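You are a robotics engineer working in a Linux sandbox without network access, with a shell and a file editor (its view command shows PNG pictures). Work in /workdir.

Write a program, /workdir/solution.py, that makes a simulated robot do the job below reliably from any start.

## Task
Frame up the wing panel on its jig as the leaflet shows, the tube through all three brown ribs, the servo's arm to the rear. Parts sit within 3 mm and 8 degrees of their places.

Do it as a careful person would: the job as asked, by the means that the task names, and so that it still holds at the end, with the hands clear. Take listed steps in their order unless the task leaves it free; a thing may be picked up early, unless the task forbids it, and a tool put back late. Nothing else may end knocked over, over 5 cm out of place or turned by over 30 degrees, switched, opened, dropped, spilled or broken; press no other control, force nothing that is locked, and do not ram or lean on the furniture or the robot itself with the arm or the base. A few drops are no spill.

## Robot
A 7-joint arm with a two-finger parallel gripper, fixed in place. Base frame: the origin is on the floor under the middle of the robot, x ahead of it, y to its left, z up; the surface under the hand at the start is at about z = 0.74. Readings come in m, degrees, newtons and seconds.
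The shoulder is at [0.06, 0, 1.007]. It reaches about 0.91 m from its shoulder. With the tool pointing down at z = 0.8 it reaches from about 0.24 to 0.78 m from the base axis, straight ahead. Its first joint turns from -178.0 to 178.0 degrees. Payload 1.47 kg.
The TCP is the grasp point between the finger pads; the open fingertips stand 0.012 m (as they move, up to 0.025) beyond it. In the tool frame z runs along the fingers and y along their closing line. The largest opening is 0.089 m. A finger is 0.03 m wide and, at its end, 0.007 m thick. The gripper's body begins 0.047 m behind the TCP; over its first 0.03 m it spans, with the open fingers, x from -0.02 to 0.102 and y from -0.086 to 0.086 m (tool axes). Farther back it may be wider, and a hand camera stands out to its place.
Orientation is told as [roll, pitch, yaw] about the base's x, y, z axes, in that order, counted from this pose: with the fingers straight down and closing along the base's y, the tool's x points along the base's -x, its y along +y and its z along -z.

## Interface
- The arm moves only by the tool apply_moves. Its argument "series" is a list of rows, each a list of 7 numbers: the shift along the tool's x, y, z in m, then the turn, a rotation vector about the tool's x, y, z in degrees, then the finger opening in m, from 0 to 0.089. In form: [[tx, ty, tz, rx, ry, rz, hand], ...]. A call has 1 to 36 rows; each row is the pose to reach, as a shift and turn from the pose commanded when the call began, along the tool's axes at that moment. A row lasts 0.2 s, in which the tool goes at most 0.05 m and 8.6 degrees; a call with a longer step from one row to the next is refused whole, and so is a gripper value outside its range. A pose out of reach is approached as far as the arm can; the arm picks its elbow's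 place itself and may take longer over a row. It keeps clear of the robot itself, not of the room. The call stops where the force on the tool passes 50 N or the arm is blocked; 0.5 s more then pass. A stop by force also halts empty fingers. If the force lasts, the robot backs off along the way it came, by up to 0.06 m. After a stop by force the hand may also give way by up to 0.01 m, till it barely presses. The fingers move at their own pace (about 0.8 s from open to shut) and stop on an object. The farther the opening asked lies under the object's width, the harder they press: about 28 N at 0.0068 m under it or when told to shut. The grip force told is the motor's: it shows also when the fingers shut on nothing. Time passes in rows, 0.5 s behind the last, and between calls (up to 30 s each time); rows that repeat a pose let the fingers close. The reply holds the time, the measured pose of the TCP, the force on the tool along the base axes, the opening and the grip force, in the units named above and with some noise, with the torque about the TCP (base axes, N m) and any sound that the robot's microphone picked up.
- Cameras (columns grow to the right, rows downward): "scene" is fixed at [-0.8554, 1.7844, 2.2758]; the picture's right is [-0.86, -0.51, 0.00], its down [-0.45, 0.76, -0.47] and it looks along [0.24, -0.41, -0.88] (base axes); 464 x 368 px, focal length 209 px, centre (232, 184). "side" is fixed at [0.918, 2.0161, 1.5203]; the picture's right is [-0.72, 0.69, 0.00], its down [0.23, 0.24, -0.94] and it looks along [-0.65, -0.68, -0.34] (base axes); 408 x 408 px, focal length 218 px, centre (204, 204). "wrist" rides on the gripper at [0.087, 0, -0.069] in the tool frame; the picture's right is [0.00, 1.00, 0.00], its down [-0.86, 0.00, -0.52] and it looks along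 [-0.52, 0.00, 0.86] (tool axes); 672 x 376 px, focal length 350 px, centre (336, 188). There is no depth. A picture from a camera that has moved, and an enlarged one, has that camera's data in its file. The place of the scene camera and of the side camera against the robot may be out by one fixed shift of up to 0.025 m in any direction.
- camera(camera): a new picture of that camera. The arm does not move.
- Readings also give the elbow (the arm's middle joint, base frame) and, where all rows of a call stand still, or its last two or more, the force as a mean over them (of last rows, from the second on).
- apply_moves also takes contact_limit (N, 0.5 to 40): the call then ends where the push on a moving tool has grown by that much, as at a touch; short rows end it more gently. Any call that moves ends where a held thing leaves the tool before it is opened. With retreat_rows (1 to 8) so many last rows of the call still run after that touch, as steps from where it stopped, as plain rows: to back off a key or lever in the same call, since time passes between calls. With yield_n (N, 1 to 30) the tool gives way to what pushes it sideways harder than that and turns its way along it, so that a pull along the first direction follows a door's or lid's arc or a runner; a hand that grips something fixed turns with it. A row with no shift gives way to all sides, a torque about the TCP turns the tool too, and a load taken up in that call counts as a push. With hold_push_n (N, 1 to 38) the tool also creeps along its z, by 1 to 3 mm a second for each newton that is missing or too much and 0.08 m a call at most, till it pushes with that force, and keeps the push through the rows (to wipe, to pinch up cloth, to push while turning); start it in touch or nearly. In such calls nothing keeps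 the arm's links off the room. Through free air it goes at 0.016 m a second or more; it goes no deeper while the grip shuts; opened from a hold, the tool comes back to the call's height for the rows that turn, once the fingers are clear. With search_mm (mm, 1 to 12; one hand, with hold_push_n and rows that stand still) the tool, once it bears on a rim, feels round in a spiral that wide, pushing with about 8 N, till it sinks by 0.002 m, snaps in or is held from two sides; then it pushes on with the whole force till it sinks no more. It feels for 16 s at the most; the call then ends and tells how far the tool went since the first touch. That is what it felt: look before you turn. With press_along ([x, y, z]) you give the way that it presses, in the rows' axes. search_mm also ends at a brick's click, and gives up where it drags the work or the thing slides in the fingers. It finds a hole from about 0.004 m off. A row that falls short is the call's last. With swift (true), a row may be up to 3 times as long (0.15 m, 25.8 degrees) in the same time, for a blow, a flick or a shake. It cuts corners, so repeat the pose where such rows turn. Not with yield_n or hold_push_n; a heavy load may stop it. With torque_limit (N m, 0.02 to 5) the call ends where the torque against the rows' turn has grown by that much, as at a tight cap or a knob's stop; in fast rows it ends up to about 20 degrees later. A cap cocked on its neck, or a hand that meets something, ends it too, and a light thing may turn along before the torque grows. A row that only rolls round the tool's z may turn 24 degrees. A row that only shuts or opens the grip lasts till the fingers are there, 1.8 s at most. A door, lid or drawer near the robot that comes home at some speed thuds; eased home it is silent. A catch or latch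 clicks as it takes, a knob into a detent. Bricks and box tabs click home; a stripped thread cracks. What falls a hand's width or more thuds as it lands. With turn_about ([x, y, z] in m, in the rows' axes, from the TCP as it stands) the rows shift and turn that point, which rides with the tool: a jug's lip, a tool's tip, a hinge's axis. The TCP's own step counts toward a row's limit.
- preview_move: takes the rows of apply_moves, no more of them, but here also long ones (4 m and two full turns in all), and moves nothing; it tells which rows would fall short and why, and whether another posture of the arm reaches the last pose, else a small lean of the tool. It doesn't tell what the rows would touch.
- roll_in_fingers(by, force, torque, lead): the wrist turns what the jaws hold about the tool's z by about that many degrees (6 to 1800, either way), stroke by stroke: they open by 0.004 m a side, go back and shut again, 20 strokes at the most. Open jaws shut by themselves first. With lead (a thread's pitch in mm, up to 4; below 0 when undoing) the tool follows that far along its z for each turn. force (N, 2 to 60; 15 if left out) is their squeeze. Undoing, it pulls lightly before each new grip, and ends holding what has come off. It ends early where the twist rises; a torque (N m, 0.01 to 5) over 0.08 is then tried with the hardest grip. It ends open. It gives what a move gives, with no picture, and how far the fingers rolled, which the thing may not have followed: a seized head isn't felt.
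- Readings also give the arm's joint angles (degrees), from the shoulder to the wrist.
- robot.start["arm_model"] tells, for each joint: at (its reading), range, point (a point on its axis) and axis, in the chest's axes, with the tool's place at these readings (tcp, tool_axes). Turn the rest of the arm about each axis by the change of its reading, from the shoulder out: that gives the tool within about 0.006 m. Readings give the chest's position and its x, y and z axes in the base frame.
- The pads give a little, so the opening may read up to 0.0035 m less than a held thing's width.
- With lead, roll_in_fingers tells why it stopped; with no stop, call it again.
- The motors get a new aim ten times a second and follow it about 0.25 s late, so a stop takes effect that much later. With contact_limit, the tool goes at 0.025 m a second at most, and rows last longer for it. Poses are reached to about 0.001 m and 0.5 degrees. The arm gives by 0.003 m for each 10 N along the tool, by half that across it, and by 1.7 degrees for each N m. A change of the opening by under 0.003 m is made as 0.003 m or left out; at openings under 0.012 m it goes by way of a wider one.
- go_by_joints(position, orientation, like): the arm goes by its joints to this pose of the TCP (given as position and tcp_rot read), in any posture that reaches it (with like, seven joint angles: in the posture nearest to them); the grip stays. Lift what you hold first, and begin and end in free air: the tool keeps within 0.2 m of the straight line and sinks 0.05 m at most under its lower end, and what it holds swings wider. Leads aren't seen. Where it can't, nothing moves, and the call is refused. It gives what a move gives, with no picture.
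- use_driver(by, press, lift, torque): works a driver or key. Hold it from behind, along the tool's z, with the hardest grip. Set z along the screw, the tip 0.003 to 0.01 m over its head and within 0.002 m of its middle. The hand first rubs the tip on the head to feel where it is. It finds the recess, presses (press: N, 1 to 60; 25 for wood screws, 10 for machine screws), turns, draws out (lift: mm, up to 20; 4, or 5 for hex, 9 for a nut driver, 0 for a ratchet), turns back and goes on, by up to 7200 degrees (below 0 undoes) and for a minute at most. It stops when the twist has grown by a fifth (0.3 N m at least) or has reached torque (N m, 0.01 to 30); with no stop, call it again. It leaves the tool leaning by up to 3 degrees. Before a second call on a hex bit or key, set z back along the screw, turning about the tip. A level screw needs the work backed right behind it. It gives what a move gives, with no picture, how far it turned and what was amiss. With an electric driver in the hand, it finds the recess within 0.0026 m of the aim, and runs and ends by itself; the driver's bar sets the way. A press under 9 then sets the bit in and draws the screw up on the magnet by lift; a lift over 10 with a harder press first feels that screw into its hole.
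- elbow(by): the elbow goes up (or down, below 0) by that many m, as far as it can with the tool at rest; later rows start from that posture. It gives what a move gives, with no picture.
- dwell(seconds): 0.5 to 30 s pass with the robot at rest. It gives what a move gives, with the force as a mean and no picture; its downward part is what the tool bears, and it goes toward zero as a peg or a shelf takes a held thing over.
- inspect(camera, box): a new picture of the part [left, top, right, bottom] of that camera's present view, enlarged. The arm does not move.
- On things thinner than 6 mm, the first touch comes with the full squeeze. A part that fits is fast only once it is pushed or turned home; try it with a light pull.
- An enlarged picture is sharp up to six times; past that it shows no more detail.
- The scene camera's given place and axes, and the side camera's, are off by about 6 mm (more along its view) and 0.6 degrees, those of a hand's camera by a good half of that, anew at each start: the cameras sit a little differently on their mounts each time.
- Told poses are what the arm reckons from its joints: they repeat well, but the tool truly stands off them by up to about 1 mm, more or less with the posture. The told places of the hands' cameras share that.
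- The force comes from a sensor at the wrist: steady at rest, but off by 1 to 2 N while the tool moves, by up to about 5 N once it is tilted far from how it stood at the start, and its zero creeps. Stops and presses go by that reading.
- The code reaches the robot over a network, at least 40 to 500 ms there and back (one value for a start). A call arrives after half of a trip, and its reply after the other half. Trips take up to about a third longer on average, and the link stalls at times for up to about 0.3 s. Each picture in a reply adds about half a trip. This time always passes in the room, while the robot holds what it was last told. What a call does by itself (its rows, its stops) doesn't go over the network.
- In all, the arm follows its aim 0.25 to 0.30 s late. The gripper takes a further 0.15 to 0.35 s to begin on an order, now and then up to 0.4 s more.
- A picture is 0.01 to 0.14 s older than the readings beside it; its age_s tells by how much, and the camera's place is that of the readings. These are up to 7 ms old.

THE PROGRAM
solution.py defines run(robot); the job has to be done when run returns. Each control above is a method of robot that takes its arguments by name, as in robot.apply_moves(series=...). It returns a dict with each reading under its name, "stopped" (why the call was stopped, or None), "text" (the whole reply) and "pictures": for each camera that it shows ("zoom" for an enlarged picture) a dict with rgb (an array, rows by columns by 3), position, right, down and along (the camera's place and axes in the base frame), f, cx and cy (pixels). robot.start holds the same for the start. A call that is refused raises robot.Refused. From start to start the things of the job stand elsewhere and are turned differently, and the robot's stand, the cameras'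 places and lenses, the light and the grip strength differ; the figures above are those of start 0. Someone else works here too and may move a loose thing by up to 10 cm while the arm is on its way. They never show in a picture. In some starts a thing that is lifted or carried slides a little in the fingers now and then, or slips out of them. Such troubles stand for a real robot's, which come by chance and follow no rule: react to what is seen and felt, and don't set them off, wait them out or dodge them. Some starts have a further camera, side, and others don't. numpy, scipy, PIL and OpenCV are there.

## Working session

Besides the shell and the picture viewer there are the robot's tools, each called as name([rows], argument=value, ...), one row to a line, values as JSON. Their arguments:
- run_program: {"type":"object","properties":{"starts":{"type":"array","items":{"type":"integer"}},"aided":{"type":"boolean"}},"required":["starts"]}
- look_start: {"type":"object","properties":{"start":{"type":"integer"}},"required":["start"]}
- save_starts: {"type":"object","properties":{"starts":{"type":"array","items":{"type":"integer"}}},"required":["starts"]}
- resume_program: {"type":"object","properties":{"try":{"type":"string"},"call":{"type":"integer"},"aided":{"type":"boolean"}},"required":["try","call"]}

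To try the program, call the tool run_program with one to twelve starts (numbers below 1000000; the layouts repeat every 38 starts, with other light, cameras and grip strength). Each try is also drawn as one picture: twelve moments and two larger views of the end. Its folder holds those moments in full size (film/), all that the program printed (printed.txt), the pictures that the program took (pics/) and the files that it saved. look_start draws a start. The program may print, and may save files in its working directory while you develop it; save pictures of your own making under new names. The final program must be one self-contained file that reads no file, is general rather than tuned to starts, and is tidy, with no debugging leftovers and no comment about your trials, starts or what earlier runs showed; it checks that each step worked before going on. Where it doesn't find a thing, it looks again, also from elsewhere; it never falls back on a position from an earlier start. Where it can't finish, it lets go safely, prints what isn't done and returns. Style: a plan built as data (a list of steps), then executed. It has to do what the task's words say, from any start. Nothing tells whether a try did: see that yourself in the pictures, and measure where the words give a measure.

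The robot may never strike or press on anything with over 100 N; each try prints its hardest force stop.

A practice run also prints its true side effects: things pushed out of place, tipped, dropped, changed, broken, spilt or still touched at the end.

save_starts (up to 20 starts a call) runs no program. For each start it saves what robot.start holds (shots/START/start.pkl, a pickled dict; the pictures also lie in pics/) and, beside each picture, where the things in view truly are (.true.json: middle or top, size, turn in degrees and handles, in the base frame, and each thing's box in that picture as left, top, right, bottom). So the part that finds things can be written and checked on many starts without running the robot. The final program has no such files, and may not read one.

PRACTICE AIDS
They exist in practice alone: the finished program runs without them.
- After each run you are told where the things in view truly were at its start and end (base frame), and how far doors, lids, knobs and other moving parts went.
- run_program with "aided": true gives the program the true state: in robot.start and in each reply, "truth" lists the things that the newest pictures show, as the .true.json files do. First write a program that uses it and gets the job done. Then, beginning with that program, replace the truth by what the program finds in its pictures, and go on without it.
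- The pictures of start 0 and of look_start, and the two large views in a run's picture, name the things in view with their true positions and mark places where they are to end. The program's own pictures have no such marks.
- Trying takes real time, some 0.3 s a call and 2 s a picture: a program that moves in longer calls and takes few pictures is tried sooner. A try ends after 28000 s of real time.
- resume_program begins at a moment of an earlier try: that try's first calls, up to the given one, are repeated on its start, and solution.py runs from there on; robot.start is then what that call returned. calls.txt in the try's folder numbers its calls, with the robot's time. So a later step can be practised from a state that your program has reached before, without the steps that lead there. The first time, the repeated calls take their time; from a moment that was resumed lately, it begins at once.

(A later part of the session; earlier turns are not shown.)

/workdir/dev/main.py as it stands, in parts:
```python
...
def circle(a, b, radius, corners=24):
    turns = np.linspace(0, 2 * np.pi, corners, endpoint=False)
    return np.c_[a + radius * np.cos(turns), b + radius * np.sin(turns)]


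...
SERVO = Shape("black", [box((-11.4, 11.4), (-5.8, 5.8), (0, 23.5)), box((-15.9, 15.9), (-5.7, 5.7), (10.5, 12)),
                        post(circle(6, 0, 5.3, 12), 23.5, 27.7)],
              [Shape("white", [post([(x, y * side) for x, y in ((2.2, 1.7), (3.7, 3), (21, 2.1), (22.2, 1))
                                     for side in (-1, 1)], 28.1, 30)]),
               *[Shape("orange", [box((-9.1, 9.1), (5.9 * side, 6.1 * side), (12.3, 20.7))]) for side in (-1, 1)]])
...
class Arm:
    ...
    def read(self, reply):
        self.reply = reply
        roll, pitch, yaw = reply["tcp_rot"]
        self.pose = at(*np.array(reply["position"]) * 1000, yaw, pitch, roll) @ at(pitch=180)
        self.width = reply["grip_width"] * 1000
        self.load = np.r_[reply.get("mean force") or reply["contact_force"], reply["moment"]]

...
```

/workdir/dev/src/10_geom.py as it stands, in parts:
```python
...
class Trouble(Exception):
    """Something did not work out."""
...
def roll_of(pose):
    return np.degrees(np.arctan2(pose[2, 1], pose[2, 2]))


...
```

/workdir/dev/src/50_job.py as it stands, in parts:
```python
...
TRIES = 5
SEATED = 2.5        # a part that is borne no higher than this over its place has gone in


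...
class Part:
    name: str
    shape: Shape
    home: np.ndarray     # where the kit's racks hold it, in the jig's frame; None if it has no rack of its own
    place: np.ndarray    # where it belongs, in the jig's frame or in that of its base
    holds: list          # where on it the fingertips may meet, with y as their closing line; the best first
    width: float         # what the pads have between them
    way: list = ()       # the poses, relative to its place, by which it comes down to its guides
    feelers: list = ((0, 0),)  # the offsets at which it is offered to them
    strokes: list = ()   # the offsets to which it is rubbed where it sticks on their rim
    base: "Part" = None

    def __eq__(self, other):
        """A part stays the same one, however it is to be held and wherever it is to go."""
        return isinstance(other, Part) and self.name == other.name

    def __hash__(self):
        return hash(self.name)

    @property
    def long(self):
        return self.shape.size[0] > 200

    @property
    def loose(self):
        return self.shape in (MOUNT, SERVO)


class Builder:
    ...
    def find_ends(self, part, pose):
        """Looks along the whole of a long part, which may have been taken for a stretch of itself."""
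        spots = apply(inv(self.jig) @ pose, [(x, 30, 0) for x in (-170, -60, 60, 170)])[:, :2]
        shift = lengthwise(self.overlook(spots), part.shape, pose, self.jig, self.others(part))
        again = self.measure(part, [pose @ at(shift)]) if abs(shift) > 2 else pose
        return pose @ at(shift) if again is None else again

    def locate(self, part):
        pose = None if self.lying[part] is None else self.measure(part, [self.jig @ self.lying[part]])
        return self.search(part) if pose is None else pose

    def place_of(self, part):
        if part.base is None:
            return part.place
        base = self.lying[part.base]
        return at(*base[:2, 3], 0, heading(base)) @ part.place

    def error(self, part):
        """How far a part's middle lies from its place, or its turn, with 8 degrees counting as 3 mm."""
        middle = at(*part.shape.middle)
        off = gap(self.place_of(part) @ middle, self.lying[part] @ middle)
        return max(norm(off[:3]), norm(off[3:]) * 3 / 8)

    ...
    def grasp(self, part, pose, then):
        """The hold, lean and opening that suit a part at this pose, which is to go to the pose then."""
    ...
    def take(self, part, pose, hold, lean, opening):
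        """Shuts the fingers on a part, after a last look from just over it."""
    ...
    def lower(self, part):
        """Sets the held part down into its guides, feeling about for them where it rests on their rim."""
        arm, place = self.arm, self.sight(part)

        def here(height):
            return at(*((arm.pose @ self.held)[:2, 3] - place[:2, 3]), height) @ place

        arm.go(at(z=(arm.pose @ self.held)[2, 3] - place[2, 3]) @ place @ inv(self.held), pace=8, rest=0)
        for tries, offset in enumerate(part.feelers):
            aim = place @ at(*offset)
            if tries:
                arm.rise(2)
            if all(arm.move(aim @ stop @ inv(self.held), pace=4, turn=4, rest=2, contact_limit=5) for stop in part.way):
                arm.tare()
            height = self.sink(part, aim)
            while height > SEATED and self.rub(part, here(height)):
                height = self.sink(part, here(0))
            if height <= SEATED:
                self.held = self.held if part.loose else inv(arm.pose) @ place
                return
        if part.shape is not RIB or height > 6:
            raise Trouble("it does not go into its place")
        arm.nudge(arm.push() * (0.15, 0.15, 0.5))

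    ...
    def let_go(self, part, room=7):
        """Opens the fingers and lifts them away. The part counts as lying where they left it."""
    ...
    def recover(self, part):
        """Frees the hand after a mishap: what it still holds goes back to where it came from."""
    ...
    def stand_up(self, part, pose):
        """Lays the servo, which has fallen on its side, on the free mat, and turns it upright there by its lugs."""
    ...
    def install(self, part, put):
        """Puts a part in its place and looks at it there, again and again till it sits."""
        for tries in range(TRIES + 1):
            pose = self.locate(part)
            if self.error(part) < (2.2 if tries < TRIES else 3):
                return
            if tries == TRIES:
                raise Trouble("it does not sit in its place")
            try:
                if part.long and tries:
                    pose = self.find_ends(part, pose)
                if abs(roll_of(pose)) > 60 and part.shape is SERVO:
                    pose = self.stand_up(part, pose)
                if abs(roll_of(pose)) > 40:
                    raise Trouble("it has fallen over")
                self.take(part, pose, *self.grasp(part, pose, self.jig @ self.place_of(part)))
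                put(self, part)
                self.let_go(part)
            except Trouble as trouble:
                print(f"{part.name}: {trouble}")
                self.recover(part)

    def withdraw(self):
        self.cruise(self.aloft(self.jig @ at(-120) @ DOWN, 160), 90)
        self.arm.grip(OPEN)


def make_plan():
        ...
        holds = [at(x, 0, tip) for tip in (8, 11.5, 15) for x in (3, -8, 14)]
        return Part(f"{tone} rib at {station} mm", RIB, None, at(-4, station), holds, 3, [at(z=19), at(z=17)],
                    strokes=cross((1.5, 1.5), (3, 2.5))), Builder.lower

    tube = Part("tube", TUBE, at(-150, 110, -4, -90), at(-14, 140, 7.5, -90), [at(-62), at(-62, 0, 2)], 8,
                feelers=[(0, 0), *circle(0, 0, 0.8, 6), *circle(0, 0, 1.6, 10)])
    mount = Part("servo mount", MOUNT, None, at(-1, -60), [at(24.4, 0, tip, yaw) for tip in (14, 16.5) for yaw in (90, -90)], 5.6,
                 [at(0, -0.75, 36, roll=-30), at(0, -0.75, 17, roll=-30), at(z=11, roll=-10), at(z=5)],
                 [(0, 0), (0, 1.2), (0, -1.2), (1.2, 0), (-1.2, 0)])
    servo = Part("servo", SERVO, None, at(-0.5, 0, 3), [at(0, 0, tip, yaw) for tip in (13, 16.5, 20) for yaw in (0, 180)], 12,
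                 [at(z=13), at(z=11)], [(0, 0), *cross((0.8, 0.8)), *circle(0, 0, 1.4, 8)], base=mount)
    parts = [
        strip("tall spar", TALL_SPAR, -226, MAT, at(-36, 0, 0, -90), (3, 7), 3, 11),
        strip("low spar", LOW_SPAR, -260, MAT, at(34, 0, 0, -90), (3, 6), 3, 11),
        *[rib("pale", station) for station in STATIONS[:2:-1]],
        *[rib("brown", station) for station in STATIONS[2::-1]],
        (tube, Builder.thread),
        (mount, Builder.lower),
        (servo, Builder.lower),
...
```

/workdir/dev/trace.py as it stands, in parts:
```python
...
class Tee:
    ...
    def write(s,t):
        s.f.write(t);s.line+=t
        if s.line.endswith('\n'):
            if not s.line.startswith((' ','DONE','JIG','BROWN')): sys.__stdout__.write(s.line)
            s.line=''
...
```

```bash
cd /workdir; cat dev/src/30_vision.py; cat dev/dbg.py dev/trace.py dev/t7.py dev/build.sh dev/st.py dev/d1.py dev/off.py
```

```text
# ---------------------------------------------------------------- pictures

JIG_BLUE = np.array([88, 123, 168])
PAINTS = {  # per paint: a measure that is higher on it than round it, the least step at its edge, its least value
    "wood": (lambda r, g, b: (r - b + 0.3 * (r - 90).clip(0)) / (r + b + 10), 0.12, 0.07),
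    "yellow": (lambda r, g, b: np.clip((r - b) / (r + b + 10), 0.2, 1), 0.12, 0.5),
    "orange": (lambda r, g, b: (r - g) / (r + g + 10), 0.1, 0.18),
    "black": (lambda r, g, b: -np.log(np.sqrt((r - g) ** 2 + (g - b) ** 2) + 15), 0.25, -3.4),
    "white": (lambda r, g, b: np.log((2 * np.minimum(r, b) - np.maximum(r, b)).clip(0) + 30), 0.25, 4.8),
    "blue": (lambda r, g, b: (b - np.maximum(r, g)) / (b + np.maximum(r, g) + 10), 0.07, 0.05),
    "line": (lambda r, g, b: np.log(r + g + b + 30), 0.03, None),
    "shade": (lambda r, g, b: np.log(r + g + b + 30), 0.08, None),
}


class View:
    """A picture of the hand camera, with the place of the camera and of what hides things from it."""

    def __init__(self, picture, balance, mounting):
        self.rgb = cv2.GaussianBlur(picture["rgb"].astype(np.float32), (0, 0), 0.6) * np.float32(balance)
        self.f, self.centre = picture["f"], np.array([picture["cx"], picture["cy"]]) - 0.5
        axes = Rotation.from_matrix(np.transpose([picture[k] for k in ("right", "down", "along")]))
        self.told = frame(axes.as_matrix(), np.array(picture["position"]) * 1000)
        self.pose = self.told @ mounting
        self.screens = []  # (solid, pose) of the fingers

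    def channel(self, paint):
        return PAINTS[paint][0](*cv2.split(self.rgb))

    def shows(self, paint):
        return self.channel(paint) > PAINTS[paint][2]

    def covered(self, solids):
        """The mask of the pixels on or next to these (solid, pose)."""
        mask = np.zeros(self.rgb.shape[:2], np.uint8)
        for solid, pose in solids:
            for piece in solid.hull.pieces:
                cv2.fillConvexPoly(mask, cv2.convexHull(np.int32(self.pixels(piece, pose).round().clip(-9999, 9999))), 1)
        return cv2.dilate(mask, np.ones((5, 5))) > 0

    def pixels(self, points, pose=np.eye(4)):
        """Where points given in the frame pose show; those behind the camera fall far outside."""
        seen = apply(inv(self.pose) @ pose, points)
        return seen[..., :2] / np.maximum(seen[..., 2:], 1e-3) * self.f + self.centre

    def inside(self, pixels, margin=0):
        return ((pixels > margin) & (pixels < np.array(self.rgb.shape[1::-1]) - 1 - margin)).all(-1)

    def ground(self, pixels, height):
        """The points at that height which show at these pixels."""
        rays = np.c_[(pixels - self.centre) / self.f, np.ones(len(pixels))] @ self.pose[:3, :3].T
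        return self.pose[:3, 3] + rays * ((height - self.pose[2, 3]) / np.minimum(rays[:, 2], -1e-3))[:, None]

    def hit(self, solid, pose, points, swell=0.0):
        back = inv(pose)
        return solid.hit(apply(back, self.pose[:3, 3]), apply(back, points), swell)

    def clear(self, points, screens, swell=0.8):
        """Which points are in the picture and hidden neither by the fingers nor by these screens."""
        free = self.inside(self.pixels(points), 3)
        for solid, pose in [*self.screens, *screens]:
            free[free] = self.hit(solid, pose, points[free], swell) > 1
        return free

    def trace(self, paint, pose, points, along, out, reach):
        """Looks across each point's edge, reach to either side, for the paint's border or a thin line."""
        spots = self.pixels(points, pose)
        tangent = unit(self.pixels(points + 0.1 * along, pose) - spots)
        normal = tangent[:, ::-1] * (-1, 1)
        if out is not None:
            normal *= np.sign(((self.pixels(points + 0.1 * out, pose) - spots) * normal).sum(1))[:, None]
        scale = self.f / apply(inv(self.pose) @ pose, points)[:, 2]
        span = max(reach * np.median(scale), 1.5)
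        steps = np.arange(-np.ceil(span) - 4, np.ceil(span) + 4.1, 0.5)
        grid = np.float32(spots[:, None] + normal[:, None] * steps[:, None])
        colours = np.mean([cv2.remap(self.rgb, grid + np.float32(k * tangent[:, None]), None, cv2.INTER_CUBIC,
                                     borderMode=cv2.BORDER_REPLICATE) for k in (-1, 0, 1)], 0).clip(0)
        profile = PAINTS[paint][0](*np.moveaxis(colours, 2, 0))
        before, middle, after = profile[:, :-12], profile[:, 6:-6], profile[:, 12:]
        if out is None:
            answer, strength = middle - (before + after) / 2, middle - np.maximum(before, after)
            merit = answer
        else:
            answer, strength = norm(colours[:, 4:-8] - colours[:, 8:-4], axis=2), before - after
            strength = abs(strength) if paint == "shade" else strength
            merit = np.sqrt(answer) * strength
        steps = steps[7:-7]
        left, peak, right = answer[:, :-2], answer[:, 1:-1], answer[:, 2:]
        good = (peak >= left) & (peak > right) & (strength[:, 1:-1] > PAINTS[paint][1])
        best = np.arange(len(points)), np.argmax(good * merit[:, 1:-1] * np.exp(-(steps / span) ** 2), 1)
        bend = np.minimum(left[best] - 2 * peak[best] + right[best], -1e-9)
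        shift = steps[best[1]] + np.clip(0.25 * (left[best] - right[best]) / bend, -0.5, 0.5)
        found = good[best]
        return Match(self, points[found], (spots + normal * shift[:, None])[found], normal[found], scale[found],
                     len(points))


@dataclass
class Match:
    """Points of a model and the edges found for them in one view."""
    view: View
    points: np.ndarray
    spots: np.ndarray
    normals: np.ndarray
    scales: np.ndarray
    sought: int

    def misses(self, pose):
        return ((self.view.pixels(self.points, pose) - self.spots) * self.normals).sum(1) / self.scales


def solve(misses, spread, start, width):
    """The step that makes the misses small, outliers aside, where it is expected within spread of zero."""
    step, stiffness = start.copy(), np.diag(1 / np.square(spread))
    for _ in range(5):
        miss = misses(step)
        slopes = np.transpose([(misses(step + 0.01 * nudge) - miss) / 0.01 for nudge in np.eye(len(step))])
        weighted = slopes.T / (1 + (miss / width) ** 2) / 0.3 ** 2
        step -= np.linalg.solve(weighted @ slopes + stiffness, weighted @ miss + stiffness @ step)
    return step


@dataclass
class Fit:
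    """A fitted pose, the share of the model's visible points that lie on an edge there, and their number."""
    pose: np.ndarray
    share: float
    count: int
    matches: list

    @property
    def worth(self):
        return self.count * self.share ** 2


def fit(match, guess, spread, reaches, pivot=np.eye(4)):
    """Moves a model from guess onto the edges that match(pose, reach) finds; spread is in pivot's axes."""
    def posed(step):
        return guess @ pivot @ twist(step) @ inv(pivot)

    step = np.zeros(6)
    for reach in reaches:
        matches = match(posed(step), reach)
        if sum(len(m.points) for m in matches) < 8:
            return Fit(guess, 0.0, 0, [])
        step = solve(lambda s: np.concatenate([m.misses(posed(s)) for m in matches]), spread, step, reach / 2.5)
    count = sum(np.sum(abs(m.misses(posed(step))) < 0.45) for m in matches)
    return Fit(posed(step), count / sum(m.sought for m in matches), int(count), matches)


def fit_shape(views, shape, guess, spread, reaches, others, pivot=np.eye(4)):
    """Fits a part by its edges. others are the (solid, pose) of all that may hide it or blend with it."""
    def trace(view, pose, reach, coat, paint, points, along, out):
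        beside = apply(pose, points + 0.5 * out)
        free = view.clear(beside, []) & view.clear(apply(pose, points - 0.5 * out), [])
        for other, place in [*others, *[(other, pose) for other in shape.coats if other is not coat]]:
            depth = view.hit(other.hull, place, beside[free], 0.3)
            free[free] = np.isinf(depth) if other.paint == paint else depth > 0.985
        return [view.trace(paint, pose, points[free], along[free], out[free], reach)] if free.any() else []

    def match(pose, reach):
        matches = []
        for view, coat in product(views, shape.coats):
            eye = apply(inv(pose), view.pose[:3, 3])
            matches += trace(view, pose, reach, coat, coat.paint, *coat.outline(eye))
            if coat.paint == "yellow":
                matches += trace(view, pose, reach, coat, "shade", *coat.creases(eye))
        return matches

    return fit(match, guess, spread, reaches, pivot)


def slack(shape, shift, roll):
    """The spread of a part's pose whose ends may be off by shift."""
    turn = np.degrees(2 * shift / shape.size[0])
    return np.array([shift, shift, shift, roll, turn, turn])


def fit_jig(views, guess, others=(), rough=0):
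    """Fits the jig by its printed lines and the borders of its blue. It may be rough mm off."""
    screens = [(shape.hull, place) for shape, place in others if shape not in FIXTURES]

    def matcher(paint, points, along, out=None):
        def match(pose, reach):
            seen = [view.clear(apply(pose, points), [*screens, (JIG_FITTINGS, pose)]) for view in views]
            return [view.trace(paint, pose, points[free], along[free], None if out is None else out[free], reach)
                    for view, free in zip(views, seen) if free.any()]
        return match

    borders, lines = matcher("blue", *JIG_BORDERS), matcher("line", *JIG_LINES)
    if rough:
        guess = fit(borders, guess, (rough, rough, rough, 0.3, 0.3, 2), (rough, rough / 2, 2, 1.5)).pose
        return fit(lines, guess, (3, 3, 3, 1, 1, 1), (1.5, 1, 0.7, 0.7))
    return fit(lambda *place: lines(*place) + borders(*place), guess, (1, 1, 0.7, 0.05, 0.05, 0.2), (3, 1.5, 1, 0.7))


def blobs(mask):
    """The pixels of each connected patch of a mask, the largest first."""
    count, labels, stats, _ = cv2.connectedComponentsWithStats(np.uint8(mask))
    for label in sorted(range(1, count), key=lambda k: -stats[k, cv2.CC_STAT_AREA]):
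        yield np.argwhere(labels == label)[:, ::-1]


def rectangle(points):
    """The middle, length, width and heading of the smallest rectangle round some points."""
    middle, (a, b), angle = cv2.minAreaRect(np.float32(points[:, :2]))
    return np.array(middle), max(a, b), min(a, b), angle + 90 * (b > a)


def spot_jig(view, height):
    """The rough pose of the jig if the largest blue patch is all of it, and that patch's middle."""
    blue = view.shows("blue")
    patch = next(blobs(cv2.morphologyEx(np.uint8(blue), cv2.MORPH_CLOSE, np.ones((7, 7)))), ())
    if len(patch) < 1500:
        return None, None
    middle, length, width, angle = rectangle(view.ground(patch, height))
    if abs(length - 380) > 30 or abs(width - 200) > 20:
        return None, middle
    poses = [at(*middle, height, angle + turn) for turn in (90, -90)]
    bays = [np.clip(view.pixels([0, -60, 0], pose).astype(int), 0, np.array(blue.shape[::-1]) - 1) for pose in poses]
    return poses[np.argmax([view.channel("wood")[row, column] for column, row in bays])], middle


def clues(view, paint, jig, others):
    """The pixels of a paint that nothing known accounts for, and for each pixel how well a part would fit there."""
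    x, y, _ = apply(inv(jig), view.ground(np.argwhere(view.rgb[..., 0] > -1)[:, ::-1], jig[2, 3] + MAT)).T
    off_mat = np.maximum(abs(x + 22) - 178, abs(y) - 400).reshape(view.rgb.shape[:2])
    blind = (off_mat > (-2 if paint == "wood" else 50)) | view.covered(
        [*view.screens, *[(other, place) for other, place in others if other.paint == paint]])
    mask = cv2.morphologyEx(np.uint8(view.shows(paint) & ~blind), cv2.MORPH_OPEN, np.ones((3, 3)))
    nearness = 1 / (1 + cv2.distanceTransform(1 - mask, cv2.DIST_L2, 3) / 3)
    blind |= view.covered([(other, place) for other, place in others if other not in FIXTURES])
    return mask, np.pad(np.maximum(nearness, 0.3 * blind)[1:-1, 1:-1], 1, constant_values=0.3)


def lengthwise(views, shape, pose, jig, others):
    """The least shift along itself by which a long part covers as much of its paint and as little else as it can."""
    half, xs = int(shape.size[0] / 2), np.arange(-400, 401)
    ridge = np.outer(xs, (1, 0, 0)) + (0, 0, shape.size[2] - 1)
    votes = np.zeros(len(xs))
    for view in views:
        _, nearness = clues(view, shape.paint, jig, others)
        columns, rows = np.int32(view.pixels(ridge, pose).round().clip(0, np.array(nearness.shape[::-1]) - 1)).T
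        votes += np.select([nearness[rows, columns] > 0.55, abs(nearness[rows, columns] - 0.3) > 1e-4], [1, -1])
    scores, shifts = np.convolve(np.sign(votes), np.ones(2 * half + 1), "valid"), xs[half:-half]
    return shifts[np.argmax(scores - 0.1 * abs(shifts))]


def hunt(views, shape, jig, others):
    """Rough poses for a part that may lie anyhow in these views: random throws that climb onto its paint."""
    dice = np.random.default_rng(0)
    coats = [(*coat.skin(90 if coat is shape else 20, dice), [clues(view, coat.paint, jig, others) for view in views])
             for coat in shape.coats[:2]]
    patches = [(view, patch) for view, (mask, _) in zip(views, coats[0][2]) for patch in blobs(mask) if len(patch) > 40]

    def merit(turns, middles):
        total = 0
        for points, normals, maps in coats:
            places = (points - shape.middle) @ turns.transpose(0, 2, 1) + middles[:, None]
            for view, (_, nearness) in zip(views, maps):
                columns, rows = np.int32(view.pixels(places).round().clip(0, np.array(nearness.shape[::-1]) - 1)).T
                facing = np.einsum("ki,nji,nj->kn", normals, turns, view.pose[:3, 3] - middles).clip(1)
                total += (nearness[rows, columns] * facing).sum(0) / facing.sum(0)
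            total -= 0.3 * (jig[2, 3] + TABLE_TOP - 2 - places[..., 2].min(1)).clip(0)
        return total

    def throw(roll):
        view, patch = patches[dice.integers(len(patches))]
        a, b = view.ground(dice.choice(patch, 2), jig[2, 3] + dice.uniform(TABLE_TOP, 30))
        pose = at(*a, np.degrees(np.arctan2(*(b - a)[1::-1])), 0, roll)
        return pose[:3, :3], apply(pose, shape.middle - dice.choice(coats[0][0]))

    poses = []
    for roll in (0, 90, -90) if patches else ():
        turns, middles = map(np.array, zip(*[throw(roll) for _ in range(2000)]))
        merits = merit(turns, middles)
        for count in (150, 40, 12):
            keep = np.argsort(-merits)[:count]
            turns, middles, merits = turns[keep], middles[keep], merits[keep]
            for _ in range(40):
                steps = dice.normal(size=(count, 6)) * slack(shape, 4, 12) * (shape.size[0] / 30, 1, 1, 1, 1, 1)
                steps *= 10 ** dice.uniform(-1, 0, (count, 1))
                tried = (turns @ Rotation.from_rotvec(steps[:, 3:], degrees=True).as_matrix(),
                         middles + np.einsum("nij,nj->ni", turns, steps[:, :3]))
                gained = merit(*tried)
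                better = gained > merits
                turns[better], middles[better], merits[better] = tried[0][better], tried[1][better], gained[better]
        poses += [frame(turns[k], middles[k]) @ at(yaw=flip) @ at(*-shape.middle)
                  for k in np.argsort(-merits)[:6:2] for flip in (0, 180)]
    return poses


import pickle,time
np.set_printoptions(precision=2,suppress=True,linewidth=190)
def sh(T): return gap(np.eye(4),T)
def overlay(name,view,found=None,shapes=()):
    im=np.clip(view.rgb,0,255).astype(np.uint8)[...,::-1].copy();k=2
    im=cv2.resize(im,None,fx=k,fy=k,interpolation=cv2.INTER_CUBIC)
    def dot(p,c):
        for x,y in p:
            if abs(x)<5000 and abs(y)<5000: cv2.circle(im,(int(round((x+.5)*k-.5)),int(round((y+.5)*k-.5))),1,c,-1)
    for shape,pose in shapes:
        pts=shape.outline(apply(inv(pose),view.pose[:3,3]))[0]
        dot(view.pixels(pts,pose),(255,0,255))
    if found:
        for m in found.matches:
            if m.view is view:
                ok=abs(m.misses(found.pose))<.45
                dot(m.spots[ok],(0,255,0));dot(m.spots[~ok],(0,0,255))
    cv2.imwrite(name+'.jpg',im,[1,88])
def truth(reply,name,near):
    best=None
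    for t in (reply.get('truth') or []) if not isinstance(reply.get('truth'),dict) else reply['truth'].get('things',[]):
        if name in t['name']:
            d=norm(np.array(t['centre'])*1000-near)
            if best is None or d<best[0]: best=(d,t)


import sys,traceback
LAST={}
def jp(T):
    T=inv(LAST['b'].jig)@T;return np.r_[T[:3,3],Rotation.from_matrix(T[:3,:3]).as_euler('xyz',degrees=True)]
def instrument(robot,save=False):
    def wrapc(f):
        def g(**k):
            r=f(**k);LAST['r']=r;LAST['n']=LAST.get('n',0)+1;return r
        return g
    robot.camera=wrapc(robot.camera)
    G=globals()
    fs=G['fit_shape'];fj=G['fit_jig']
    def caller():
        f=sys._getframe(2)
        while f.f_code.co_name.startswith('<'): f=f.f_back
        return f.f_code.co_name
    def fit_shape(views,shape,guess,*a,**k):
        f=fs(views,shape,guess,*a,**k);who=caller()
        if who=='search':
            if f.share>.4: print(f'   fit[{who}] {f.share:.2f} {f.count}',jp(f.pose))
        else:
            print(f'   fit[{who}] n{LAST["n"]} {f.share:.2f} {f.count}',gap(guess,f.pose),tr(shape,f.pose))
            if save or f.share<.62:
                for i,v in enumerate(views): overlay(f"v{LAST['n']:03d}_{who}_{i}",v,f,[(shape,f.pose)])
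        return f
    def fit_jig(views,guess,*a,**k):
        f=fj(views,guess,*a,**k);who=caller()
        if who=='sight': print(f'   jig[{who}] {f.share:.2f} {f.count}',gap(guess,f.pose))
        return f
    G['fit_shape']=fit_shape;G['fit_jig']=fit_jig
    rows=Arm.rows
    def rows2(self,steps,**o):
        ok=False
        try:
            ok=rows(self,steps,**o)
            return ok
        finally:
            if (not ok or sys._getframe(1).f_code.co_name=='nudge' or o) and LAST['b'].jig is not None:
                B=LAST['b'];T=self.pose@at(z=finger_length(self.width)) if B.held is None else self.pose@B.held
                print('   ','tips' if B.held is None else 'part','c' if o else ' ',jp(T)[:3],'F',self.load-self.zero,'w %.1f'%self.width,(self.reply['stopped'] or '')[:60])
    Arm.rows=rows2
    def spy(name,after):
        f=getattr(Builder,name)
        def g(self,*a,**k):
            r=f(self,*a,**k);after(self,r,*a);return r
        setattr(Builder,name,g)
    init=Builder.__init__
    def init2(self,*a):
        LAST['b']=self;init(self,*a)
    Builder.__init__=init2
    spy('calibrate',lambda b,r:print('JIG',sh(b.jig),sh(b.eye.mounting),b.eye.balance))
    spy('sort_ribs',lambda b,r:print('BROWN',[b.lying[p][:2,3] for p in b.lying if 'brown' in p.name]))
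    spy('locate',lambda b,r,p:print('   AT %s t %.0f err %.1f'%(p.name,b.arm.reply['time'],b.error(p)),jp(b.jig@b.lying[p]),gap(b.place_of(p),b.lying[p]) if b.error(p)<8 else ''))
    spy('grasp',lambda b,r,*a:print('   GRASP',r[0][:3,3],'yaw %.0f'%heading(r[0]),r[1:]))
    spy('sink',lambda b,r,*a:print('   SINK %.1f'%r))
    spy('install',lambda b,r,p,_:print('DONE',p.name,'t %.0f'%b.arm.reply['time'],'real %.0f'%(time.time()-LAST['t0'])))
    LAST['t0']=time.time()
def tr(shape,pose):
    nm={id(RIB):'rib',id(TALL_SPAR):'tall',id(LOW_SPAR):'low',id(TOP_SPAR):'top spar',id(LEADING_EDGE):'leading',id(TRAILING_EDGE):'trailing',id(TUBE):'tube',id(MOUNT):'mount',id(SERVO):'wing servo'}[id(shape)]
    c=np.vstack([x.corners for x in shape.coats]);mid=apply(pose,(c.min(0)+c.max(0))/2)
    t=truth(LAST['r'],nm,mid)
    return '' if not t else f"T-m {(np.array(t['centre'])*1000-mid).round(1)} yaw {t['yaw']} tilt {t['tilt']}"
class Tee:
    def __init__(s): s.f=open('log.txt','w',buffering=1);s.line=''
    def write(s,t):
        s.f.write(t);s.line+=t
        if s.line.endswith('\n'):
            if not s.line.startswith((' ','DONE','JIG','BROWN')): sys.__stdout__.write(s.line)
            s.line=''
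    def flush(s): pass
run0=run
def run(robot):
    sys.stdout=Tee();instrument(robot)
    try: (globals().get('test') or run0)(robot)
    except Exception: print(traceback.format_exc())
    sys.stdout=sys.__stdout__
def test(robot):
    plan=make_plan()
    b=Builder(robot,[a[0] for _,_,a in plan if a])
    b.find_jig();b.calibrate()
    for name,action,args in plan:
        if args and args[0].shape in (MOUNT,SERVO):
            action(b,*args)
    b.withdraw()
#!/bin/bash
# build.sh [tail]
cd /workdir/dev; cat src/*.py > main.py
if [ -n "$1" ]; then cat main.py "$@" > ../solution.py; else cp main.py ../solution.py; fi
python3 -m py_compile ../solution.py && echo built
import sys,re,glob
def nums(s): return [float(x) for x in re.findall(r'-?\d+\.?\d*',s)]
pat=sys.argv[2] if len(sys.argv)>2 else 'spar|edge'
for f in sorted(glob.glob(f'/workdir/runs/{sys.argv[1]}*/log.txt')):
    print('==',f.split('/')[-2]);cur=None;out='';last=None
    for l in open(f):
        m=re.match(r'   AT (.*) t (\d+) err (\S+) (.*)',l)
        if m:
            if cur!=m[1]:
                if out and re.search(pat,cur): print(' ',cur,out)
                cur=m[1];out=''
            else: out+=f' AT{m[3]}'
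        elif 'fit[sight]' in l: n=nums(l.split(']',1)[1]);out+=f' | hand y{n[4]:+.1f} yaw{n[8]:+.2f}'
        elif 'jig[sight]' in l: n=nums(l);out+=f' jig({n[2]:+.1f},{n[3]:+.1f},{n[4]:+.1f}) n{n[1]:.0f}'
        elif l.startswith('    part'): prev,last=last,nums(l)
        elif 'SINK' in l: out+=f' S{nums(l)[0]:.1f}@({prev[0]:.1f},{prev[1]:.1f})'
        elif not l.startswith((' ','DONE','JIG','BROWN')): out+=' !'+l.strip()[-40:]
    if out and re.search(pat,cur): print(' ',cur,out)
exec(open('off.py').read())
import re
def setup(run):
    l=[x for x in open(f'/workdir/runs/{run}/log.txt') if x.startswith('JIG')][0]
    n=np.array(re.findall(r'-?\d+\.?\d*',l),float);return twist(n[:6]),twist(n[6:])
if __name__=='__main__':
    run='017_start6';J,M=setup(run);fs=pics(run)
    k=1.7;xs=np.arange(-240,170,1/k);ys=np.arange(-420,420,1/k)
    P=np.stack([*np.meshgrid(xs,ys,indexing='ij'),np.full((len(xs),len(ys)),-2.)],-1).reshape(-1,3)
    best=np.full(len(P),1e9);out=np.zeros((len(P),3),np.float32)
    for f in fs[-75:]:
        v=View(load(f),np.ones(3),M);e=apply(inv(J),v.pose[:3,3]);px=v.pixels(P,J)
        cost=norm(P[:,:2]-e[:2],axis=1)/(e[2]+2);ok=v.inside(px,2)&(px[:,1]<200)&(cost<best)
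        if ok.any():
            best[ok]=cost[ok];out[ok]=v.rgb[px[ok,1].round().astype(int),px[ok,0].round().astype(int)]
    im=np.uint8(out.clip(0,255).reshape(len(xs),len(ys),3)[...,::-1]).copy()
    for y in range(-400,401,50): cv2.putText(im,str(y),(int((y+420)*k),12),0,.4,(255,255,255));cv2.line(im,(int((y+420)*k),0),(int((y+420)*k),20),(255,255,255))
    for x in range(-200,161,50): cv2.putText(im,str(x),(2,int((x+240)*k)),0,.4,(255,255,255));cv2.line(im,(0,int((x+240)*k)),(20,int((x+240)*k)),(255,255,255))
    cv2.imwrite('/tmp/m.png',im)
import json,glob,os,sys
from PIL import Image
exec(open('/workdir/dev/main.py').read());exec(open('/workdir/dev/dbg.py').read())
def pics(run,cam='wrist'):
    return sorted(glob.glob(f'/workdir/runs/{run}/pics/*_{cam}.png'))
def load(f):
    d=json.load(open(f[:-4]+'.json'));d['rgb']=np.array(Image.open(f).convert('RGB'));return d
```

```bash
cd /workdir/dev; cp -r src src_v3; python3 - <<'E'
p='src/50_job.py';s=open(p).read()
s=s.replace("SEATED = 2.5        # a part that is borne no higher than this over its place has gone in\n","")
s=s.replace("""    base: "Part" = None
""","""    seated: float = 2.5  # borne no higher than this over its place, it is inside its guides
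    base: "Part" = None
""")
s=s.replace("height > SEATED","height > part.seated").replace("height <= SEATED","height <= part.seated")
s=s.replace("[(0, 0), (0, 1.2), (0, -1.2), (1.2, 0), (-1.2, 0)])","[(0, 0), (0, 1.2), (0, -1.2), (1.2, 0), (-1.2, 0)], seated=6)")
s=s.replace("*circle(0, 0, 1.4, 8)], base=mount)","*circle(0, 0, 1.4, 8)], seated=6, base=mount)")
old=s[s.index("        for tries in range(TRIES + 1):"):s.index("    def withdraw(self):")]
new='''        for tries in range(TRIES + 1):
            try:
                pose = self.locate(part)
                if self.error(part) < (2.2 if tries < TRIES else 3):
                    return
                if tries == TRIES:
                    break
                if part.long and tries:
                    pose = self.find_ends(part, pose)
                if abs(roll_of(pose)) > 60 and part.shape is SERVO:
                    pose = self.stand_up(part, pose)
                if abs(roll_of(pose)) > 40:
                    raise Trouble("it has fallen over")
                self.take(part, pose, *self.grasp(part, pose, self.jig @ self.place_of(part)))
                put(self, part)
                self.let_go(part)
            except Trouble as trouble:
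                print(f"{part.name}: {trouble}")
                self.recover(part)
        raise Trouble("it does not sit in its place")

'''
s=s.replace(old,new)
open(p,'w').write(s)
E
grep -n "seated\|SEATED" src/50_job.py; ./build.sh dbg.py trace.py
```

```text
21:    seated: float = 2.5  # borne no higher than this over its place, it is inside its guides
350:            while height > part.seated and self.rub(part, here(height)):
352:            if height <= part.seated:
473:                 [(0, 0), (0, 1.2), (0, -1.2), (1.2, 0), (-1.2, 0)], seated=6)
475:                 [at(z=13), at(z=11)], [(0, 0), *cross((0.8, 0.8)), *circle(0, 0, 1.4, 8)], seated=6, base=mount)
built
```

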